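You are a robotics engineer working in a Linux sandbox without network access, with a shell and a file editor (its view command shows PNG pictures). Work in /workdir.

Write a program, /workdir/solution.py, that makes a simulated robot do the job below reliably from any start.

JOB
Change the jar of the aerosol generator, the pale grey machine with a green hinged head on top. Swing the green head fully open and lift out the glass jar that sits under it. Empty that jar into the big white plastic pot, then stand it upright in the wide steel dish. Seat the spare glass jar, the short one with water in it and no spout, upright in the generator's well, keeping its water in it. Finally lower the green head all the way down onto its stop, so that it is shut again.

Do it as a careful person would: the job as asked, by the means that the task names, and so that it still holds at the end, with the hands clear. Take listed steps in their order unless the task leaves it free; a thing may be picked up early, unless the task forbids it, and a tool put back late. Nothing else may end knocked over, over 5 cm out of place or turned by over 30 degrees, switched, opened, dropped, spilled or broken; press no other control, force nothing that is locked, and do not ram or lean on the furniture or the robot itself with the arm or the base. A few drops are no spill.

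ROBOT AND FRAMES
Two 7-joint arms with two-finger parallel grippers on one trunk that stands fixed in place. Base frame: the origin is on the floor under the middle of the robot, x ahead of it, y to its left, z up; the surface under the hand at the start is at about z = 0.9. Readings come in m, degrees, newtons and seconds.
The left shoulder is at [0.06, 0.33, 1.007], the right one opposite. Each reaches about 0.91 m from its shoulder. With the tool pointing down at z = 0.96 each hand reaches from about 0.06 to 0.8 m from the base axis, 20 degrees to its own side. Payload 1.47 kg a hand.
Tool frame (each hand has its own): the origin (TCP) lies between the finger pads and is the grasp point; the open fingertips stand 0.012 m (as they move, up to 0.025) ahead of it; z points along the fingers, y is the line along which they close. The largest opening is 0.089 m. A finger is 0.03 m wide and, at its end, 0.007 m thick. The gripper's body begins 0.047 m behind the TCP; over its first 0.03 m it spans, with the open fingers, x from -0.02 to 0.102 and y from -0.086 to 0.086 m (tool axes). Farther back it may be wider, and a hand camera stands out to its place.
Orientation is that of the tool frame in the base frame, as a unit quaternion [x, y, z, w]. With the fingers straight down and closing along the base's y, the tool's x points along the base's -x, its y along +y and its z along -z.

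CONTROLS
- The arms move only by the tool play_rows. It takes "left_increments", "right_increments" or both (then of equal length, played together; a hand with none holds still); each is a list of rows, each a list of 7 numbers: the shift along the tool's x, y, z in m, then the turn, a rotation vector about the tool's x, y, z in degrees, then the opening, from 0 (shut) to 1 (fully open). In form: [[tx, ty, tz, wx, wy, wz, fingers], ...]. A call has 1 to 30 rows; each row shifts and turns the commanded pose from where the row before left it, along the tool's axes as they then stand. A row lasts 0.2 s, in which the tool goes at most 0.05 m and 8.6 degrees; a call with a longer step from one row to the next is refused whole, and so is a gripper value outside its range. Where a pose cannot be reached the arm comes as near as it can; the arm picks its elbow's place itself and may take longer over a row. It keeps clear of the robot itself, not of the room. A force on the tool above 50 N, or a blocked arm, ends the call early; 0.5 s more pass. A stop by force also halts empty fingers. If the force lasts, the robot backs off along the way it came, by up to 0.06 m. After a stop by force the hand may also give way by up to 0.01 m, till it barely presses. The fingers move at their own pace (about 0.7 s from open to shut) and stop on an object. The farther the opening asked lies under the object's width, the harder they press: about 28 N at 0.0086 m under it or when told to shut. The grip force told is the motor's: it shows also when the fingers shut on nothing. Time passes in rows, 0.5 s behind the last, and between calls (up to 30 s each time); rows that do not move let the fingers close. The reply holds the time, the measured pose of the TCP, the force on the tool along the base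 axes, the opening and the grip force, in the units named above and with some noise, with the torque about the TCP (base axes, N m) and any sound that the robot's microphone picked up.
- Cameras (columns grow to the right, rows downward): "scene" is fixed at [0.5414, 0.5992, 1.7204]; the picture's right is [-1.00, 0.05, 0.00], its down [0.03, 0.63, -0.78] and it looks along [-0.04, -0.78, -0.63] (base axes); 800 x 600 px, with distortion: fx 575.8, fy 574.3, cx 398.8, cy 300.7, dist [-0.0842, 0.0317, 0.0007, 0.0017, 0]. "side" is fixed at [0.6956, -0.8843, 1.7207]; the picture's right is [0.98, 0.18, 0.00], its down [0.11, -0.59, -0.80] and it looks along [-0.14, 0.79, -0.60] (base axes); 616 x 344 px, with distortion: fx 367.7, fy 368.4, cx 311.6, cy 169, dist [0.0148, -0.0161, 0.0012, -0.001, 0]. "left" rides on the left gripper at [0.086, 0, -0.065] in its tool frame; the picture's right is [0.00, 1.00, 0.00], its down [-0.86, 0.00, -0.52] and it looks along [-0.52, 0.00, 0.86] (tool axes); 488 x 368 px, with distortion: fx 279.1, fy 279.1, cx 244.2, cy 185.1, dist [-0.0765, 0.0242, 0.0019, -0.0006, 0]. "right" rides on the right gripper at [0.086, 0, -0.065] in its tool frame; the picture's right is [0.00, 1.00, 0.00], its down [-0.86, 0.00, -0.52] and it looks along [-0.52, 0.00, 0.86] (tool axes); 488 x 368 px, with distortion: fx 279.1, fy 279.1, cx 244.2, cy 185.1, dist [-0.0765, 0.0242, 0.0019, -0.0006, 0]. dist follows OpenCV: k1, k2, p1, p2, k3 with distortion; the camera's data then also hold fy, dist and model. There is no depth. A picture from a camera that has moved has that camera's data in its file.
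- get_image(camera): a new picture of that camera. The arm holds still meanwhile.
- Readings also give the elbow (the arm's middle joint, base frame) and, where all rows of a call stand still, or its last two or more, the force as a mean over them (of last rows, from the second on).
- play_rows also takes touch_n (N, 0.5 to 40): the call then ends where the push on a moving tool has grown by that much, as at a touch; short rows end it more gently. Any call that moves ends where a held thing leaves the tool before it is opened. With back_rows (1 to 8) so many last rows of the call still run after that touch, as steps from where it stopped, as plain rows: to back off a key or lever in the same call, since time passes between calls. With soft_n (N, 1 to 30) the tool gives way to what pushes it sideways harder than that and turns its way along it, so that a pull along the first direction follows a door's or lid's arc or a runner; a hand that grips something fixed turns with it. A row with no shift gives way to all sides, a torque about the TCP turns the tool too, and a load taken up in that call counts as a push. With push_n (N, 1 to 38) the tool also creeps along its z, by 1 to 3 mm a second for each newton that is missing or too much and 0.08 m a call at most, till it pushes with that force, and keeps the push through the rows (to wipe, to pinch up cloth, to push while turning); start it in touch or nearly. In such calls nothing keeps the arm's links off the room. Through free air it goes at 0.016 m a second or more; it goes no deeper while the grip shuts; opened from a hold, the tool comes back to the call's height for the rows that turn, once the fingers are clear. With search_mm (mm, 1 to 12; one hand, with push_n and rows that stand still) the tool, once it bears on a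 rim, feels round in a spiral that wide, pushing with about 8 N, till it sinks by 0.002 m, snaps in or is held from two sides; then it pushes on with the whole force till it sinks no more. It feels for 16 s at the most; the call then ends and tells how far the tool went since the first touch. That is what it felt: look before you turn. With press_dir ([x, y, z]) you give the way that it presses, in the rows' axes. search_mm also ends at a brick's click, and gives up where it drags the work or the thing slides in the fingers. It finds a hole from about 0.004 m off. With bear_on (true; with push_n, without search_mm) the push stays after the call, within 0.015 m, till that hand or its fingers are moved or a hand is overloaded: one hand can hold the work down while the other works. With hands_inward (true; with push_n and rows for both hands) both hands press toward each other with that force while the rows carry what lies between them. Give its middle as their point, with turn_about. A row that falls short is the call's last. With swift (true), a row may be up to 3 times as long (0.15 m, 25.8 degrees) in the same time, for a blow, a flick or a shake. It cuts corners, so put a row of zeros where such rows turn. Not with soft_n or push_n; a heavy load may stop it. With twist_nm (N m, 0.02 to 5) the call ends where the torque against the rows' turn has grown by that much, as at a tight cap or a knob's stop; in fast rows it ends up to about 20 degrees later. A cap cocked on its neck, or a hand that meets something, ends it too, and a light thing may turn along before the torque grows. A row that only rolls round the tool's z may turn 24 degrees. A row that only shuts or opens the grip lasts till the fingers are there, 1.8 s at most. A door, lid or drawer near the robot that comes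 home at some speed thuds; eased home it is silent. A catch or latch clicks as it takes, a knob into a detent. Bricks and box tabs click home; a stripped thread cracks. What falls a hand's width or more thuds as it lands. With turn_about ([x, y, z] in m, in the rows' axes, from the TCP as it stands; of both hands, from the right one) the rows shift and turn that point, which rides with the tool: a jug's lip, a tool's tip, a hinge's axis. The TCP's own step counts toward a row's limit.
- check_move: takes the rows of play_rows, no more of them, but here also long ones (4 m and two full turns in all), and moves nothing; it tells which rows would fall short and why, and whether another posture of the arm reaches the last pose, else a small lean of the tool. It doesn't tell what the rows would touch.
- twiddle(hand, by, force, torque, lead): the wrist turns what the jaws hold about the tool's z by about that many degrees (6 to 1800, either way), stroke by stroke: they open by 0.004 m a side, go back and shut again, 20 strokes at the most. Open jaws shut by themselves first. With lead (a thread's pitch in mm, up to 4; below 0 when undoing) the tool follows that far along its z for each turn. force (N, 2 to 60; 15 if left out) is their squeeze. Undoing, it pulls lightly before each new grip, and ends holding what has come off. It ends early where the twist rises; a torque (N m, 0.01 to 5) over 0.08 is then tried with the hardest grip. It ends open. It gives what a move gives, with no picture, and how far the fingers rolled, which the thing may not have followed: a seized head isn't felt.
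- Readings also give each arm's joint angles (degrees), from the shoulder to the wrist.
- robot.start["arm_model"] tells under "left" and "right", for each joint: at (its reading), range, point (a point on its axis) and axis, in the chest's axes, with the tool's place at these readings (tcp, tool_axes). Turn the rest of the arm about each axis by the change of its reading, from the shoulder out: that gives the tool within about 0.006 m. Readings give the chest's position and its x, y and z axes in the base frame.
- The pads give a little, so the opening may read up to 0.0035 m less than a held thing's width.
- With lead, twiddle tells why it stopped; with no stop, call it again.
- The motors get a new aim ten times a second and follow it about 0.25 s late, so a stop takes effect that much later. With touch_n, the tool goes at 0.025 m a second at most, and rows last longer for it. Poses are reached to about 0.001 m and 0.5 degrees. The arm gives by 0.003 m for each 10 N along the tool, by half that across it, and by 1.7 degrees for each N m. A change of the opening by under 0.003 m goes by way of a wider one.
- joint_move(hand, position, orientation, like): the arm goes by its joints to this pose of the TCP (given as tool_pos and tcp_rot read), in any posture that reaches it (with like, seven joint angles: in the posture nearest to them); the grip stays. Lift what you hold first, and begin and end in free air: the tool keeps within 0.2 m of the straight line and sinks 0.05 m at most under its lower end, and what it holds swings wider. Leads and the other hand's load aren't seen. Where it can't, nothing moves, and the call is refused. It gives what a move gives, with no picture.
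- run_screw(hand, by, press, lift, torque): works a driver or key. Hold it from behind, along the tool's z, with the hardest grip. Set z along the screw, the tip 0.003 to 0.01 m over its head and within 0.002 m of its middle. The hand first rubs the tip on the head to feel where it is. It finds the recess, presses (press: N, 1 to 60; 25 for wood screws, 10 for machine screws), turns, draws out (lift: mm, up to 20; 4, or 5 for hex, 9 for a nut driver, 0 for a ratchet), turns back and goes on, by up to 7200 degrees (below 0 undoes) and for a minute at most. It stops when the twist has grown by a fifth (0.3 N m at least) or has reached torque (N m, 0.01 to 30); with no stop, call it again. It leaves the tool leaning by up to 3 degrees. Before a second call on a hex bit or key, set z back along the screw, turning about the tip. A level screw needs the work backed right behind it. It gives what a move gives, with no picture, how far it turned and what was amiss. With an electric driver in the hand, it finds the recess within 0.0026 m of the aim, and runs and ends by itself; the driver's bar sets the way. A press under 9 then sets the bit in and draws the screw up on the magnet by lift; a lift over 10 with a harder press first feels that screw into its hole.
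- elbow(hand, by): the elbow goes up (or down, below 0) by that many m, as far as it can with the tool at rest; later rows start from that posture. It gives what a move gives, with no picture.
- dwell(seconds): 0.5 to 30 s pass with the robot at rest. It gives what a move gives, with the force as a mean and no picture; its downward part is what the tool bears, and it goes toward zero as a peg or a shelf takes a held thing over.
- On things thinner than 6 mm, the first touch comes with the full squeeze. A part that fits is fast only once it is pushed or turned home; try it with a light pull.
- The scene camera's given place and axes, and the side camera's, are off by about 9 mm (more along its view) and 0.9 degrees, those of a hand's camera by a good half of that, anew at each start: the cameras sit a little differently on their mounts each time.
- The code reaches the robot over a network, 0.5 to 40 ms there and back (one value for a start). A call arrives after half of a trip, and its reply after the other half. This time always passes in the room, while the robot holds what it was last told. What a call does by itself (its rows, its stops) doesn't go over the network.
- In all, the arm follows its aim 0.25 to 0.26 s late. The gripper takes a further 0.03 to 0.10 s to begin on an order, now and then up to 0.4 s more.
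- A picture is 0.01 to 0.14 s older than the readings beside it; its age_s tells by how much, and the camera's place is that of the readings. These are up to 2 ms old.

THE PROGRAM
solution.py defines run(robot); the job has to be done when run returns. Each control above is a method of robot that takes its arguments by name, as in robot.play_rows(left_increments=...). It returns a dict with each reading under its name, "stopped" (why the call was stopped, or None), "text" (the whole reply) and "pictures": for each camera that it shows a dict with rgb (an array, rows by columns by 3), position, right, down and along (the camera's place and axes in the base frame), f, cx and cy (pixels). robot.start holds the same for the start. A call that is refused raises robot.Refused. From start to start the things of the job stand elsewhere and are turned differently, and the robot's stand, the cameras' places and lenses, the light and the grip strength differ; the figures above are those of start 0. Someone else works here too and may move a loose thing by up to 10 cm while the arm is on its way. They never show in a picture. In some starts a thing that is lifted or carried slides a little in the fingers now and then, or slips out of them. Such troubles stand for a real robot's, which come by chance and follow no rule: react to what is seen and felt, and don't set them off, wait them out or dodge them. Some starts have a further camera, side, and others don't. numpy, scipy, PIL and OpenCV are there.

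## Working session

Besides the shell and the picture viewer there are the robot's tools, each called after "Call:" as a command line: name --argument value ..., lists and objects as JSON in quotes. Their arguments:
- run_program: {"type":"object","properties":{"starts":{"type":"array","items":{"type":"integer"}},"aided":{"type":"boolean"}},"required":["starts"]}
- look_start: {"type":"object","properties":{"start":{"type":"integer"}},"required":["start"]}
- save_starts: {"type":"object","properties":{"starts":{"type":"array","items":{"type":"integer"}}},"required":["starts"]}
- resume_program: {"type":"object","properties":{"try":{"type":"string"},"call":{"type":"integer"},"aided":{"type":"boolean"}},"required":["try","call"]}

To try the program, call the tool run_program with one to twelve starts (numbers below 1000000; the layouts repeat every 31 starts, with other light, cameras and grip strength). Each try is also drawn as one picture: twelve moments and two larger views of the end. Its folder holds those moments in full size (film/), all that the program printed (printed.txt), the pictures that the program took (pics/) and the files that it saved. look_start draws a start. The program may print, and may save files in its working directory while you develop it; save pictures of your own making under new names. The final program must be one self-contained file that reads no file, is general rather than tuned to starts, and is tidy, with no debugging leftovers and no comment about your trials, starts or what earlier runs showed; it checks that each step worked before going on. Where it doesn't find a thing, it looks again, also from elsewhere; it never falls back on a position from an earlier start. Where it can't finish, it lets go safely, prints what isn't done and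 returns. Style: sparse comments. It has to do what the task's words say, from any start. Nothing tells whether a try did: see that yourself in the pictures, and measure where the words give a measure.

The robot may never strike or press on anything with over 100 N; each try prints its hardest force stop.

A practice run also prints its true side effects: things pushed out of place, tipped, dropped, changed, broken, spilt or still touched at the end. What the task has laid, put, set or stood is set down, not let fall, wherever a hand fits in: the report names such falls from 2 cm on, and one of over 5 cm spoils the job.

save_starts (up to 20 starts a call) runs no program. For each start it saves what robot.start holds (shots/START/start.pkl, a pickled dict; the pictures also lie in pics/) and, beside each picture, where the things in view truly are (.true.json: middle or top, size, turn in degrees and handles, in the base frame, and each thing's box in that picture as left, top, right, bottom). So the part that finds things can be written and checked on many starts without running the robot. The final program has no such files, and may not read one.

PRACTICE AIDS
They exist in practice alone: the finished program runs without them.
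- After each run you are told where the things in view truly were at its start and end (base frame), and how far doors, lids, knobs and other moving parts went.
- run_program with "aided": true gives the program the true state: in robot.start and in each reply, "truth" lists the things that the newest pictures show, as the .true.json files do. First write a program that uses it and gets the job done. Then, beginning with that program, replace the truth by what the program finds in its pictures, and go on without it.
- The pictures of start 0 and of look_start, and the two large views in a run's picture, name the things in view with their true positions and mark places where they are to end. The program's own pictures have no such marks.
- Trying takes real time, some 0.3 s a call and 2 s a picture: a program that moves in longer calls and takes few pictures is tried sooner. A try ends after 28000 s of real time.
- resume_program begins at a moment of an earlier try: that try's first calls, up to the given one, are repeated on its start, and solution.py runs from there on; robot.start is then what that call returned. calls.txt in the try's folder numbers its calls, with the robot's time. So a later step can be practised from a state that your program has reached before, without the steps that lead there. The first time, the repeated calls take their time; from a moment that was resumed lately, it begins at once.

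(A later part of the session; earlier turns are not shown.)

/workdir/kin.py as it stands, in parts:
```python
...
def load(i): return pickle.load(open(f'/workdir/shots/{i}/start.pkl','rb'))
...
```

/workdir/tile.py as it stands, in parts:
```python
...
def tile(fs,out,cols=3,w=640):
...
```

```bash
cd /workdir; ls runs; ls runs/015_start29; cat kin.py tile.py ba.py; python -c "
import pickle
L=pickle.load(open('runs/015_start29/log.pkl','rb'))
for i,e in enumerate(L[1:],1): print(i,e['tag'],e['n'],e['cam'],e['seen'] if i in(1,2) else '')
print(L[1]['pic'].keys()); print(L[0]['start']['pictures'].keys())
for k,v in L[-1]['truth'].items(): print(k,v)
"
```

```text
003_start0
004_start0
005_start0
006_start12
006_start13
006_start22
006_start27
007_start2
008_start2
009_start2
010_start2
011_start2
012_start2
013_start2
014_start12
014_start22
015_start13
015_start27
015_start29
015_start4
015_start6
015_start9
calls.txt
film
film.png
log.pkl
pics
printed.txt
solution.py
import numpy as np, pickle, json, glob, cv2
from scipy.spatial.transform import Rotation as Rot
def load(i): return pickle.load(open(f'/workdir/shots/{i}/start.pkl','rb'))
def truth(i):
    T={}
    for f in glob.glob(f'/workdir/shots/{i}/pics/*.true.json'):
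        for t in json.load(open(f))['things']: T[t['name']]=t
    return T
def rod(a,t):
    K=np.array([[0,-a[2],a[1]],[a[2],0,-a[0]],[-a[1],a[0],0]])
    return np.eye(3)+np.sin(t)*K+(1-np.cos(t))*K@K
class Arm:
    def __init__(s,start,side):
        m=start['arm_model'][side]; c=np.array(start['chest position'])
        s.q0=np.radians(m['at']); s.lim=np.radians(m['range']); s.pt=np.array(m['point'])+c
        s.ax=np.array(m['axis']); s.ax/=np.linalg.norm(s.ax,axis=1)[:,None]
        s.tcp=np.array(m['tcp'])+c; s.R0=Rot.from_matrix(np.array(m['tool_axes']).T).as_matrix()
    def fk(s,q):
        R=np.eye(3);t=np.zeros(3);P=[];A=[]
        for i in range(7):
            P.append(R@s.pt[i]+t);A.append(R@s.ax[i])
            Ri=rod(s.ax[i],q[i]-s.q0[i]); t=t+R@(s.pt[i]-Ri@s.pt[i]); R=R@Ri
        return R@s.tcp+t,R@s.R0,np.array(P),np.array(A)
def project(cam,X):
    X=np.atleast_2d(X)-np.array(cam['position'])
    x=X@np.array(cam['right']);y=X@np.array(cam['down']);z=X@np.array(cam['along'])
    x=x/z;y=y/z;k1,k2,p1,p2,k3=cam['dist'];r2=x*x+y*y;g=1+k1*r2+k2*r2*r2+k3*r2**3
    return np.c_[cam['f']*(x*g+2*p1*x*y+p2*(r2+2*x*x))+cam['cx'],cam['fy']*(y*g+p1*(r2+2*y*y)+2*p2*x*y)+cam['cy']]
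def ray(cam,uv):
    K=np.array([[cam['f'],0,cam['cx']],[0,cam['fy'],cam['cy']],[0,0,1]])
    n=cv2.undistortPoints(np.array(uv,float).reshape(-1,1,2),K,np.array(cam['dist'],float)).reshape(-1,2)
    d=n[:,:1]*np.array(cam['right'])+n[:,1:]*np.array(cam['down'])+np.array(cam['along'])
    return d/np.linalg.norm(d,axis=1)[:,None]
def tri(obs):
    A=np.zeros((3,3));b=np.zeros(3)
    for o,d in obs:
        M=np.eye(3)-np.outer(d,d);A+=M;b+=M@o
    X=np.linalg.solve(A,b)
    return X,[float(np.linalg.norm(np.cross(X-o,d))) for o,d in obs]
def pic(path):
    c=json.load(open(path[:-4]+'.json'))
    for k in ('position','right','down','along','dist'): c[k]=np.array(c[k],float)
    c['rgb']=cv2.imread(path)[:,:,::-1].copy();return c
def camR(c): return Rot.from_matrix(np.c_[c['right'],c['down'],c['along']]).as_matrix()
def fix(c,e):
    R=camR(c);R2=R@Rot.from_rotvec(e[3:6]).as_matrix();d=dict(c)
    d['position']=c['position']+R@e[:3];d['right'],d['down'],d['along']=R2.T;return d
import sys,cv2,numpy as np
def tile(fs,out,cols=3,w=640):
    ims=[]
    for f in fs:
        im=cv2.imread(f) if isinstance(f,str) else f
        h=int(w*0.755);s=min(w/im.shape[1],h/im.shape[0]);r=cv2.resize(im,None,fx=s,fy=s,interpolation=cv2.INTER_CUBIC if s>1 else cv2.INTER_AREA)
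        c=np.zeros((h,w,3),np.uint8);c[:r.shape[0],:r.shape[1]]=r[:h,:w]
        if isinstance(f,str): cv2.putText(c,'/'.join(f.split('/')[-3::2]),(5,16),0,.5,(0,0,255),1)
        ims.append(c)
    while len(ims)%cols: ims.append(np.zeros_like(ims[0]))
    cv2.imwrite(out,np.vstack([np.hstack(ims[k:k+cols]) for k in range(0,len(ims),cols)]))
if __name__=='__main__':
    tile(sys.argv[3:],'/workdir/view/t.png',int(sys.argv[1]),int(sys.argv[2]))
from kin import *
from scipy.optimize import least_squares
import sys
np.set_printoptions(precision=4,suppress=True)
def matches(cams):
    s=cv2.SIFT_create(contrastThreshold=0.015);F=[]
    for c in cams:
        g=cv2.cvtColor(c['rgb'],cv2.COLOR_RGB2GRAY);g=cv2.resize(g,None,fx=2,fy=2,interpolation=cv2.INTER_CUBIC)
        k,d=s.detectAndCompute(g,None);F.append((np.array([p.pt for p in k])/2-0.25-0.125,d))
    M=[]
    for i in range(len(cams)):
        for j in range(i):
            m=cv2.BFMatcher().knnMatch(F[i][1],F[j][1],k=2)
            m=[a for a,b in m if a.distance<0.75*b.distance]
            if len(m)<4: continue
            a=F[i][0][[x.queryIdx for x in m]];b=F[j][0][[x.trainIdx for x in m]]
            k=np.linalg.norm(a-b,axis=1)>3
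            if k.sum(): M.append((i,j,a[k],b[k]))
    return M
def res(e,cams,M):
    C=[fix(c,e) for c in cams];out=[]
    if len(e)>6:
        for c in C: c['f']*=1+e[6];c['fy']*=1+e[6]
    for i,j,a,b in M:
        ra,rb=ray(C[i],a),ray(C[j],b);t=C[i]['position']-C[j]['position']
        na=np.cross(t,rb);nb=np.cross(t,ra)
        out.append(279*np.sum(na*ra,1)/np.sqrt((na**2).sum(1)+(nb**2).sum(1)))
    return np.concatenate(out)
def calib(cams,n=6):
    M=matches(cams);e=np.zeros(n)
    for sc in (3,1,.4):
        r=least_squares(res,e,args=(cams,M),loss='cauchy',f_scale=sc,x_scale=0.01);e=r.x
    x=res(e,cams,M);J=r.jac
    print('n',len(x),'inl',(abs(x)<1).sum(),'med',np.median(abs(x)),'e mm',e[:3]*1e3,'deg',np.degrees(e[3:6]),e[6:],'sd',np.sqrt(np.diag(np.linalg.inv(J.T@J)))*0.3*1e3)
    return e
if __name__=='__main__':
    cams=[pic(f) for f in sorted(glob.glob(sys.argv[1]))]
    calib(cams);calib(cams,7)
1 survey.take 9 scene ['generator head', 'generator jar', 'waste water pot', 'steel parts dish', 'spare jar', 'well of the generator']
2 survey.take 14 left ['generator head', 'generator jar', 'waste water pot', 'steel parts dish', 'spare jar', 'well of the generator']
3 survey.take 19 left 
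4 survey.take 24 left 
5 survey.take 33 right 
6 survey.take 38 right 
7 survey.take 43 right 
8 swing_head.head.take 52 left 
9 swing_head.pinch.head.take 54 left 
10 swing_head.head.take 71 left 
11 handle.take.close_in.find.take 77 left 
12 handle.take.close_in.find.take 79 left 
13 handle.lift.held.take 82 left 
14 handle.lift.held.take 85 left 
15 handle.empty.still_there.find.take 88 left 
16 handle.empty.still_there.find.take 90 left 
17 handle.empty.held.take 97 left 
18 handle.stand_in_dish.still_there.find.take 100 left 
19 handle.stand_in_dish.still_there.find.take 103 left 
20 handle.stand_in_dish.find.take 109 left 
21 handle.take.close_in.find.take 116 left 
22 handle.take.close_in.find.take 118 left 
23 handle.lift.held.take 121 left 
24 handle.lift.held.take 124 left 
25 handle.seat.held.take 127 left 
26 handle.seat.held.take 129 left 
27 handle.seat.find.take 135 left 
28 swing_head.head.take 140 left 
29 swing_head.pinch.head.take 142 left 
30 swing_head.head.take 160 left 
dict_keys(['position', 'right', 'down', 'along', 'f', 'cx', 'cy', 'fy', 'dist', 'model', 'age_s', 'rgb'])
dict_keys(['scene', 'right', 'left', 'side'])
generator head {'name': 'generator head', 'centre': [0.824, 0.11, 1.091], 'handles': [[0.738, 0.11, 1.094]], 'moves': 'turns', 'axis': [0.0, 1.0, 0.0], 'pivot': [0.894, 0.11, 1.09], 'now': -0.0, 'shut_open': [0.0, 100.0], 'held': False}
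generator jar {'name': 'generator jar', 'centre': [0.342, 0.239, 0.953], 'size': [0.068, 0.068, 0.079], 'yaw': -37.0, 'tilt': 0, 'foot_top_z': [0.914, 0.993], 'held': False}
waste water pot {'name': 'waste water pot', 'centre': [0.414, -0.163, 0.965], 'size': [0.124, 0.121, 0.13], 'yaw': -14.0, 'tilt': 0, 'foot_top_z': [0.9, 1.03], 'held': False}
steel parts dish {'name': 'steel parts dish', 'centre': [0.343, 0.236, 0.921], 'size': [0.15, 0.146, 0.042], 'yaw': -100.0, 'tilt': 0, 'foot_top_z': [0.9, 0.942], 'held': False}
spare jar {'name': 'spare jar', 'centre': [0.804, 0.109, 1.039], 'size': [0.068, 0.068, 0.079], 'yaw': -8.0, 'tilt': 0, 'foot_top_z': [1.0, 1.079], 'held': False}
well of the generator {'name': 'well of the generator', 'top': [0.805, 0.11, 1.0], 'size': [0.074, 0.074], 'yaw': -90.0, 'held': False}
absolute filter {'name': 'absolute filter', 'centre': [0.595, -0.36, 0.95], 'size': [0.036, 0.12, 0.1], 'yaw': -86.0, 'tilt': 0, 'foot_top_z': [0.9, 1.0], 'held': False}
clogged filter {'name': 'clogged filter', 'centre': [0.62, -0.27, 0.95], 'size': [0.036, 0.12, 0.1], 'yaw': -77.0, 'tilt': 0, 'foot_top_z': [0.9, 1.0], 'held': False}
coarse filter {'name': 'coarse filter', 'centre': [0.615, -0.455, 0.95], 'size': [0.036, 0.12, 0.1], 'yaw': -99.0, 'tilt': 0, 'foot_top_z': [0.9, 1.0], 'held': False}
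memory card {'name': 'memory card', 'centre': [0.67, -0.165, 0.902], 'size': [0.054, 0.064, 0.005], 'yaw': -107.0, 'tilt': 0, 'foot_top_z': [0.9, 0.905], 'held': False}
beaker {'name': 'beaker', 'centre': [0.6, 0.4, 0.947], 'size': [0.075, 0.071, 0.095], 'yaw': -90.0, 'tilt': 0, 'foot_top_z': [0.9, 0.995], 'held': False}
salt pot {'name': 'salt pot', 'centre': [0.62, 0.51, 0.93], 'size': [0.058, 0.057, 0.06], 'yaw': -90.0, 'tilt': 0, 'foot_top_z': [0.9, 0.96], 'held': False}
cleaner spray trigger {'name': 'cleaner spray trigger', 'centre': [0.813, 0.48, 1.125], 'handles': [[0.807, 0.48, 1.12]], 'moves': 'turns', 'axis': [0.0, -1.0, 0.0], 'pivot': [0.818, 0.48, 1.148], 'now': -0.0, 'shut_open': [0.0, 20.0], 'held': False}
flask of salt water {'name': 'flask of salt water', 'centre': [0.74, 0.39, 0.972], 'size': [0.084, 0.084, 0.145], 'yaw': -90.0, 'tilt': 0, 'foot_top_z': [0.9, 1.045], 'held': False}
test record card {'name': 'test record card', 'centre': [0.58, -0.03, 0.901], 'size': [0.127, 0.076, 0.002], 'yaw': -90.0, 'tilt': 0, 'foot_top_z': [0.9, 0.902], 'held': False}
rubber stamp {'name': 'rubber stamp', 'centre': [0.68, -0.04, 0.939], 'size': [0.062, 0.032, 0.078], 'yaw': -90.0, 'tilt': 0, 'foot_top_z': [0.9, 0.978], 'handles': [[0.68, -0.04, 0.961]], 'held': False}
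ink pad {'name': 'ink pad', 'centre': [0.615, 0.14, 0.908], 'size': [0.11, 0.144, 0.016], 'yaw': -90.0, 'tilt': 0, 'foot_top_z': [0.9, 0.916], 'held': False}
generator switch {'name': 'generator switch', 'centre': [0.714, 0.046, 0.951], 'handles': [[0.71, 0.046, 0.95]], 'moves': 'turns', 'axis': [0.0, 1.0, 0.0], 'pivot': [0.718, 0.046, 0.952], 'now': -12.0, 'shut_open': [-12.0, 12.0], 'held': False}
weighing dish {'name': 'weighing dish', 'centre': [0.58, 0.615, 0.912], 'size': [0.062, 0.06, 0.023], 'yaw': -90.0, 'tilt': 0, 'foot_top_z': [0.9, 0.923], 'held': False}
aerosol generator {'name': 'aerosol generator', 'centre': [0.825, 0.11, 0.988], 'size': [0.2, 0.21, 0.176], 'yaw': -90.0, 'tilt': 0, 'foot_top_z': [0.9, 1.076], 'held': False}
fan switch {'name': 'fan switch', 'centre': [0.754, -0.128, 0.936], 'handles': [[0.75, -0.128, 0.935]], 'moves': 'turns', 'axis': [0.0, 1.0, 0.0], 'pivot': [0.758, -0.128, 0.937], 'now': -12.0, 'shut_open': [-12.0, 12.0], 'held': False}
sponge {'name': 'sponge', 'centre': [0.86, 0.31, 0.916], 'corners': [[0.905, 0.28, 0.929], [0.905, 0.34, 0.903], [0.815, 0.34, 0.903], [0.815, 0.28, 0.903]], 'top_z': 0.932, 'held': False}
wash bottle {'name': 'wash bottle', 'centre': [1.0, 0.279, 1.005], 'size': [0.103, 0.074, 0.209], 'yaw': -90.0, 'tilt': 0, 'foot_top_z': [0.9, 1.109], 'held': False}
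box of nitrile gloves {'name': 'box of nitrile gloves', 'centre': [0.98, 0.13, 1.443], 'size': [0.215, 0.122, 0.066], 'yaw': -90.0, 'tilt': 0, 'foot_top_z': [1.41, 1.476], 'held': False}
pen pot {'name': 'pen pot', 'centre': [0.98, -0.05, 1.459], 'size': [0.08, 0.08, 0.098], 'yaw': -90.0, 'tilt': 0, 'foot_top_z': [1.41, 1.508], 'held': False}
pen {'name': 'pen', 'centre': [0.979, -0.058, 1.474], 'size': [0.142, 0.012, 0.01], 'yaw': -91.0, 'tilt': 56, 'foot_top_z': [1.412, 1.535], 'held': False}
aerosol generator plug {'name': 'aerosol generator plug', 'centre': [1.088, 0.07, 1.02], 'size': [0.036, 0.04, 0.043], 'yaw': -90.0, 'tilt': 90, 'foot_top_z': [1.0, 1.04], 'held': False}
lab bottle {'name': 'lab bottle', 'centre': [0.98, 0.318, 1.478], 'size': [0.07, 0.07, 0.136], 'yaw': -69.0, 'tilt': 0, 'foot_top_z': [1.41, 1.546], 'held': False}
empty flask {'name': 'empty flask', 'centre': [0.98, -0.16, 1.482], 'size': [0.084, 0.084, 0.145], 'yaw': -90.0, 'tilt': 0, 'foot_top_z': [1.41, 1.555], 'held': False}
aerosol generator cord {'name': 'aerosol generator cord', 'centre': [1.023, 0.088, 0.922], 'corners': [[1.077, 0.072, 0.983], [0.931, 0.11, 0.93], [0.931, 0.11, 0.93], [1.076, 0.066, 0.933]], 'top_z': 0.99, 'held': False}
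aerosol hose {'name': 'aerosol hose', 'centre': [0.854, -0.241, 1.062], 'corners': [[0.894, 0.056, 1.05], [0.894, 0.056, 1.05], [0.8, -0.471, 0.933], [0.8, -0.471, 0.933]], 'top_z': 1.109, 'held': False}
fan control box {'name': 'fan control box', 'centre': [0.835, -0.205, 0.965], 'size': [0.21, 0.15, 0.13], 'yaw': -90.0, 'tilt': 0, 'foot_top_z': [0.9, 1.03], 'held': False}
fan speed dial {'name': 'fan speed dial', 'centre': [0.748, -0.262, 0.962], 'handles': [[0.746, -0.262, 0.962]], 'moves': 'turns', 'axis': [1.0, 0.0, 0.0], 'pivot': [0.759, -0.262, 0.962], 'now': -120.0, 'shut_open': [-120.0, 120.0], 'held': False}
cleaner spray {'name': 'cleaner spray', 'centre': [0.85, 0.48, 1.035], 'size': [0.111, 0.058, 0.27], 'yaw': 0.0, 'tilt': 0, 'foot_top_z': [0.9, 1.17], 'held': False}
measuring cylinder {'name': 'measuring cylinder', 'centre': [0.95, 0.4, 1.025], 'size': [0.066, 0.057, 0.25], 'yaw': -90.0, 'tilt': 0, 'foot_top_z': [0.9, 1.15], 'held': False}
```

```bash
cd /workdir; cat > lg.py <<'E'
import pickle,cv2,numpy as np,glob
from tile import tile
def log(r): return pickle.load(open(glob.glob(f'/workdir/runs/{r}/log.pkl')[0],'rb'))
def bgr(e): return np.ascontiguousarray((e['pic'] if 'pic' in e else e)['rgb'][:,:,::-1])
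def lab(im,t):
    im=im.copy();cv2.putText(im,str(t),(5,16),0,.5,(0,0,255),1);return im
if __name__=='__main__':
    import sys
    L=log(sys.argv[1]);idx=[int(a) for a in sys.argv[4:]]
    tile([lab(bgr(L[i]),f"{i} {L[i]['tag'][-28:]}") for i in idx],'/workdir/view/t.png',int(sys.argv[2]),int(sys.argv[3]))
E
python lg.py 015_start29 3 488 1 2 3 4 5 6 7 8 9 10 11 12
```

```text
(no output)
```

View /workdir/view/t.png

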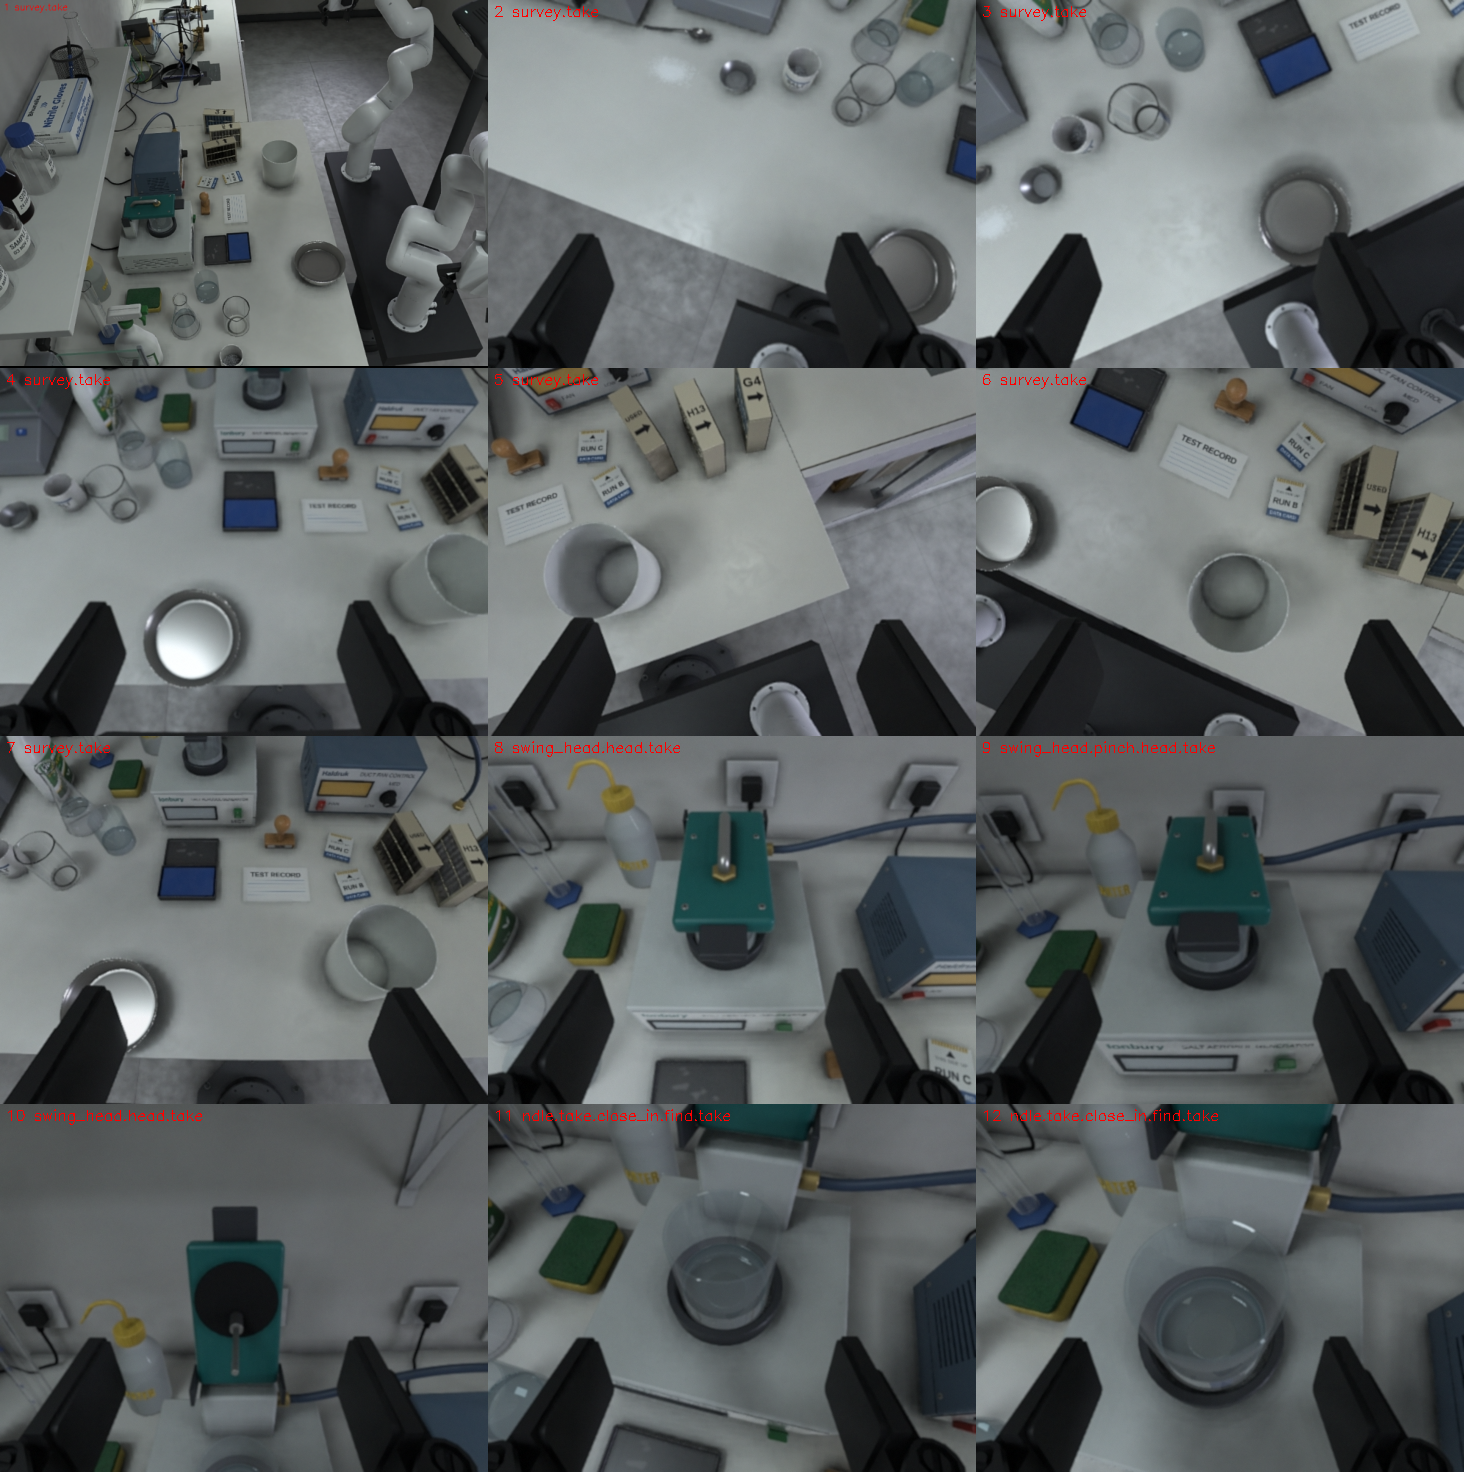

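```bash
cd /workdir; python lg.py 015_start29 4 488 13 14 15 16 17 18 19 20 21 22 23 24 25 26 27 28
```

```text
(no output)
```

View /workdir/view/t.png

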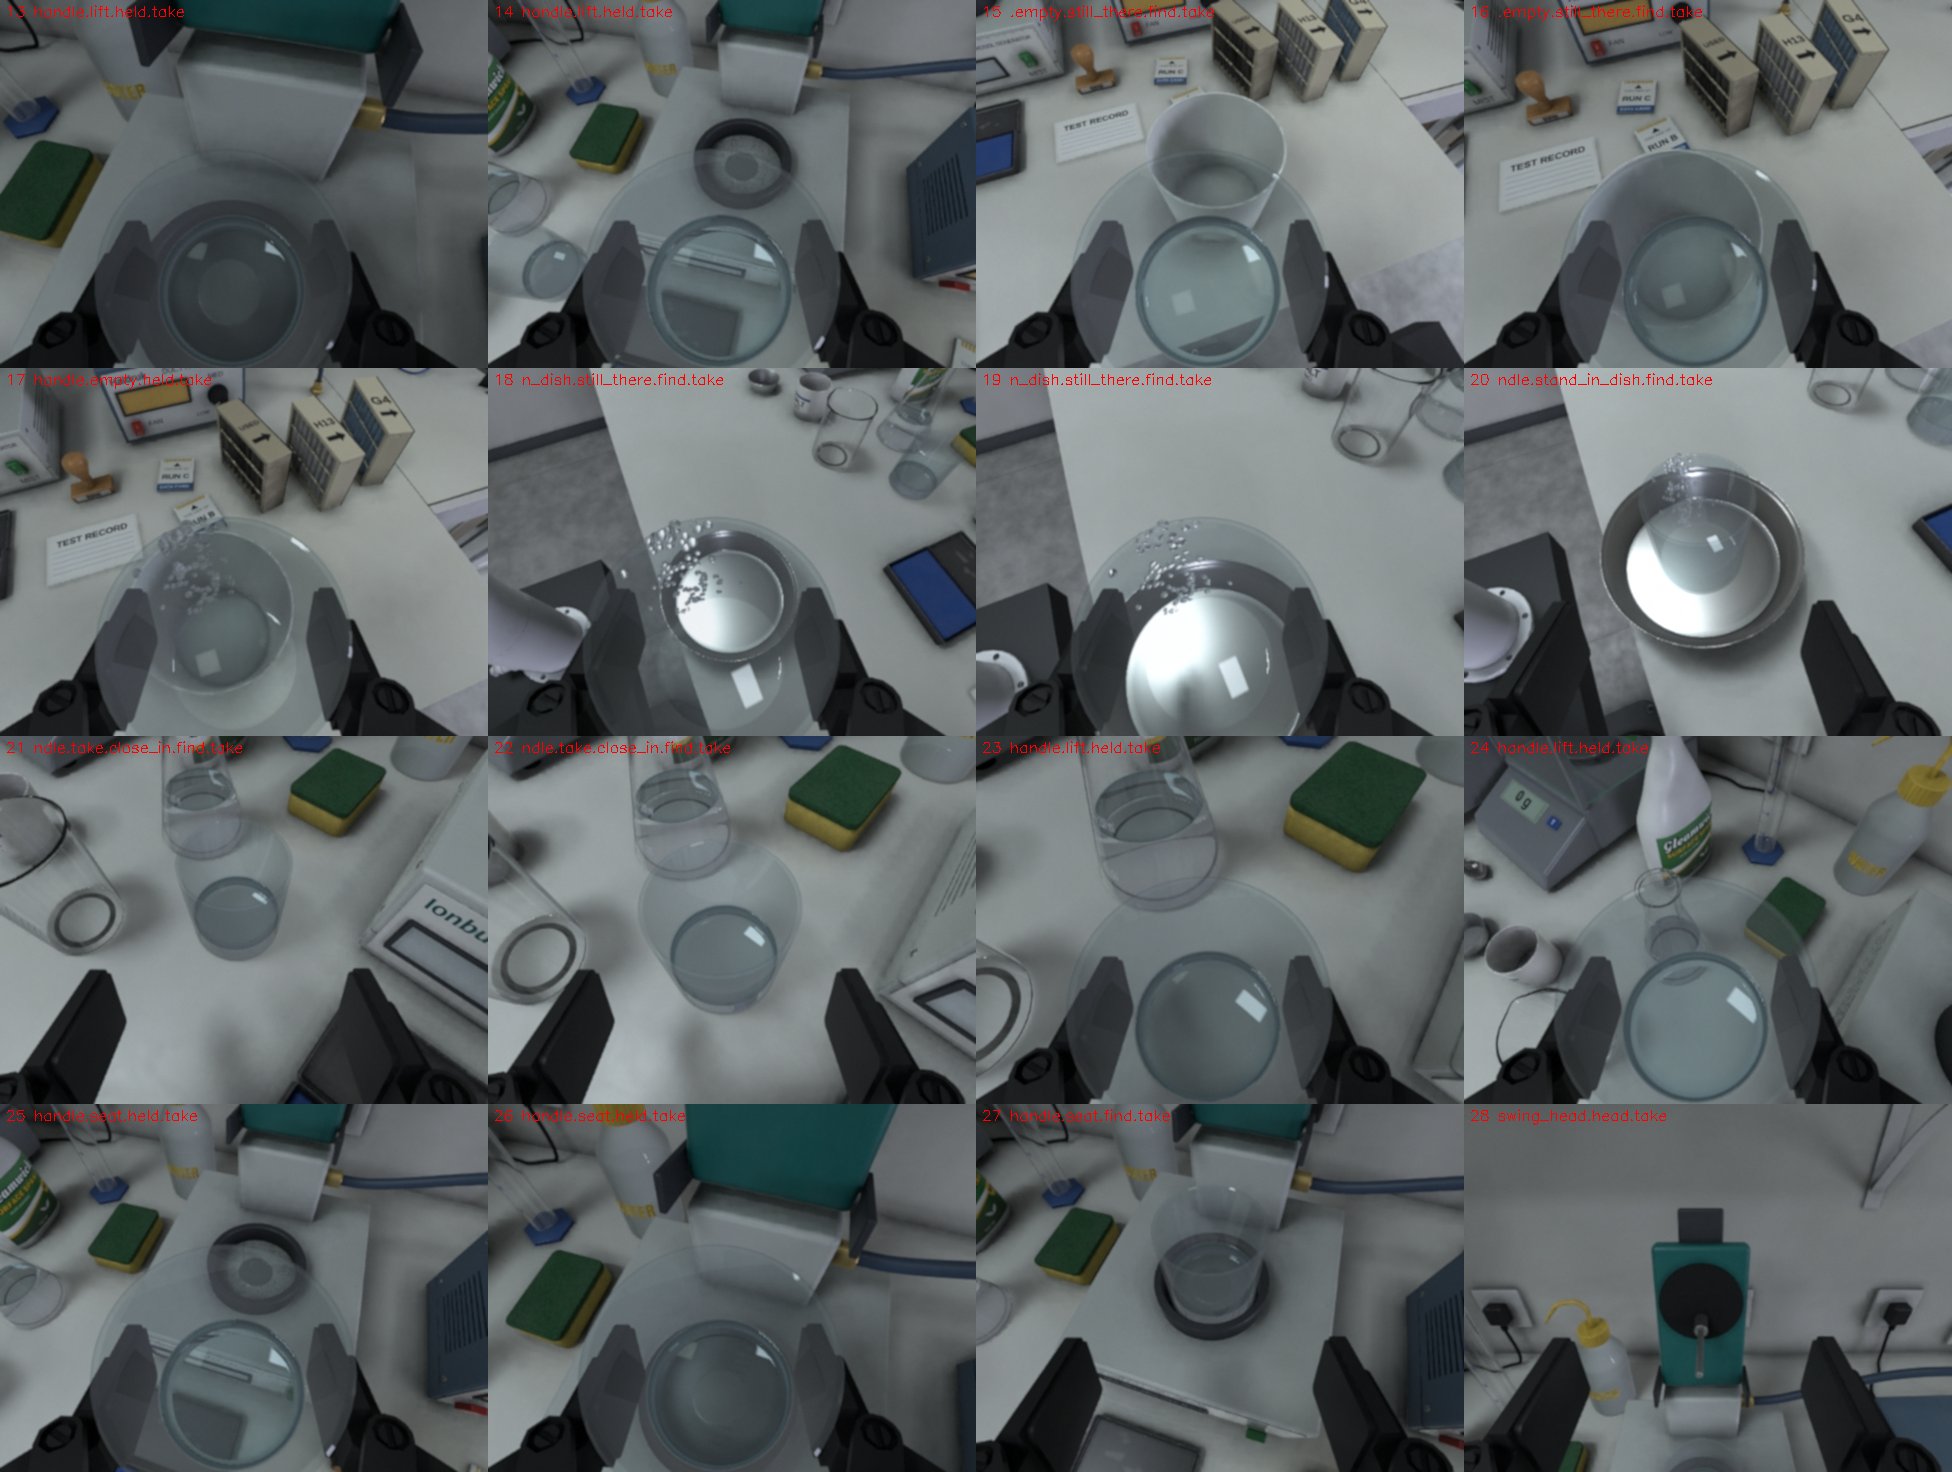

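```bash
cd /workdir; for r in 015_start13 015_start27; do echo == $r; cat runs/$r/printed.txt | cut -c1-420; tail -12 runs/$r/calls.txt | cut -c1-260; done; for r in 006_start13 006_start27; do echo == $r; tail -5 runs/$r/printed.txt | cut -c1-300; done; ls runs/015_start13 runs/006_start13
```

```text
== 015_start13
reach 76 left 2.1 [0.6, 0.1, 0.2, 0.0] pit33 pic32 pou-97 asi64 dow-121
onward 85 2.0 [0.6, 0.1, 0.3, 0.0] pit33 pou-92 asi60 dow-128
!! MOVED ink pad [0.515, 0.14, 0.908] [0.511, 0.165, 0.908] 0 t 161.3 call 86
 * 86 handle.empty.move t 161.3 l [0.4942, 0.0841, 1.1223] op 0.0547 stopped in row 9 (left hand): the held thing left the tool; the commanded pose is now the measured one []
LOST {'name': 'generator jar', 'centre': [0.553, 0.096, 0.945], 'size': [0.068, 0.068, 0.079], 'yaw': -82.0, 'tilt': 12, 'foot_top_z': [0.899, 0.991], 'held': False}
FAILURE the old jar slipped out
cpu 32 pics 17
77 145.7 s get_image
78 146.6 s play_rows
79 146.6 s get_image
80 149.3 s play_rows
81 150.8 s play_rows
82 150.8 s get_image
83 152.7 s play_rows
84 154.8 s play_rows
85 154.8 s get_image
86 161.3 s play_rows
87 161.3 s get_image
88 161.3 s get_image
== 015_start27
 * 84 handle.lift.move t 140.9 l [0.6897, 0.106, 1.1189] op 0.0547 stopped in row 8 (left hand): the held thing left the tool; the commanded pose is now the measured one []
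LOST {'name': 'generator jar', 'centre': [0.806, 0.11, 1.039], 'size': [0.068, 0.068, 0.079], 'yaw': -78.0, 'tilt': 0, 'foot_top_z': [1.0, 1.079], 'held': False}
FAILURE the old jar slipped out
cpu 19 pics 16
75 125.4 s elbow
76 127.3 s play_rows
77 131.7 s get_image
78 132.8 s play_rows
79 132.8 s get_image
80 135.3 s play_rows
81 136.8 s play_rows
82 136.8 s get_image
83 138.7 s play_rows
84 140.9 s play_rows
85 140.9 s get_image
86 141.0 s get_image
== 006_start13
    return (h.move if 'touch' in k else h.must)(g.carry(f0,a0,foot,az),**k)
           ~~~~~~~~~~~~~~~~~~~~~~~~~~~~~~~~~~~~^^^^^^^^^^^^^^^^^^^^^^^^^^^^
  File "solution.py", line 429, in must
    raise Failure(f"the {self.side} arm was stopped on its way")
<run_path>.Failure: the right arm was stopped on its way
== 006_start27
    return (h.move if 'touch' in k else h.must)(g.carry(f0,a0,foot,az),**k)
           ~~~~~~~~~~~~~~~~~~~~~~~~~~~~~~~~~~~~^^^^^^^^^^^^^^^^^^^^^^^^^^^^
  File "solution.py", line 429, in must
    raise Failure(f"the {self.side} arm was stopped on its way")
<run_path>.Failure: the left arm was stopped on its way
runs/006_start13:
calls.txt
film.png
log.pkl
printed.txt
solution.py

runs/015_start13:
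calls.txt
film
film.png
log.pkl
pics
printed.txt
solution.py
```

```bash
cd /workdir; python -c "
from lg import *
A=log('015_start13');B=log('015_start27')
ims=[lab(bgr(e),e['tag'][-20:]) for e in A[-4:]+B[-4:]]
tile(ims,'view/t.png',4,488)
for L in(A,B):
  for e in L[-4:]: 
    s=e['cam'] if e['cam']!='scene' else 'left'
    print(e['n'],e['cam'],e['reading'][s+'_tool_pos'],e['truth']['generator jar']['centre'],e['truth']['generator jar']['tilt'],e['truth']['well of the generator']['top'])
"
```

```text
82 left [0.7029, 0.1108, 1.0462] [0.704, 0.112, 1.039] 0 [0.705, 0.11, 1.0]
85 left [0.588, 0.0774, 1.1199] [0.589, 0.078, 1.113] 0 [0.705, 0.11, 1.0]
87 left [0.4942, 0.0841, 1.1223] [0.553, 0.096, 0.945] 12 [0.705, 0.11, 1.0]
88 scene [0.4942, 0.0841, 1.1223] [0.553, 0.096, 0.945] 12 [0.705, 0.11, 1.0]
79 left [0.7598, 0.1076, 1.0706] [0.805, 0.11, 1.039] 0 [0.805, 0.11, 1.0]
82 left [0.8036, 0.1097, 1.0458] [0.805, 0.11, 1.039] 0 [0.805, 0.11, 1.0]
85 left [0.6897, 0.106, 1.1189] [0.806, 0.11, 1.039] 0 [0.805, 0.11, 1.0]
86 scene [0.6897, 0.106, 1.1189] [0.806, 0.11, 1.039] 0 [0.805, 0.11, 1.0]
```

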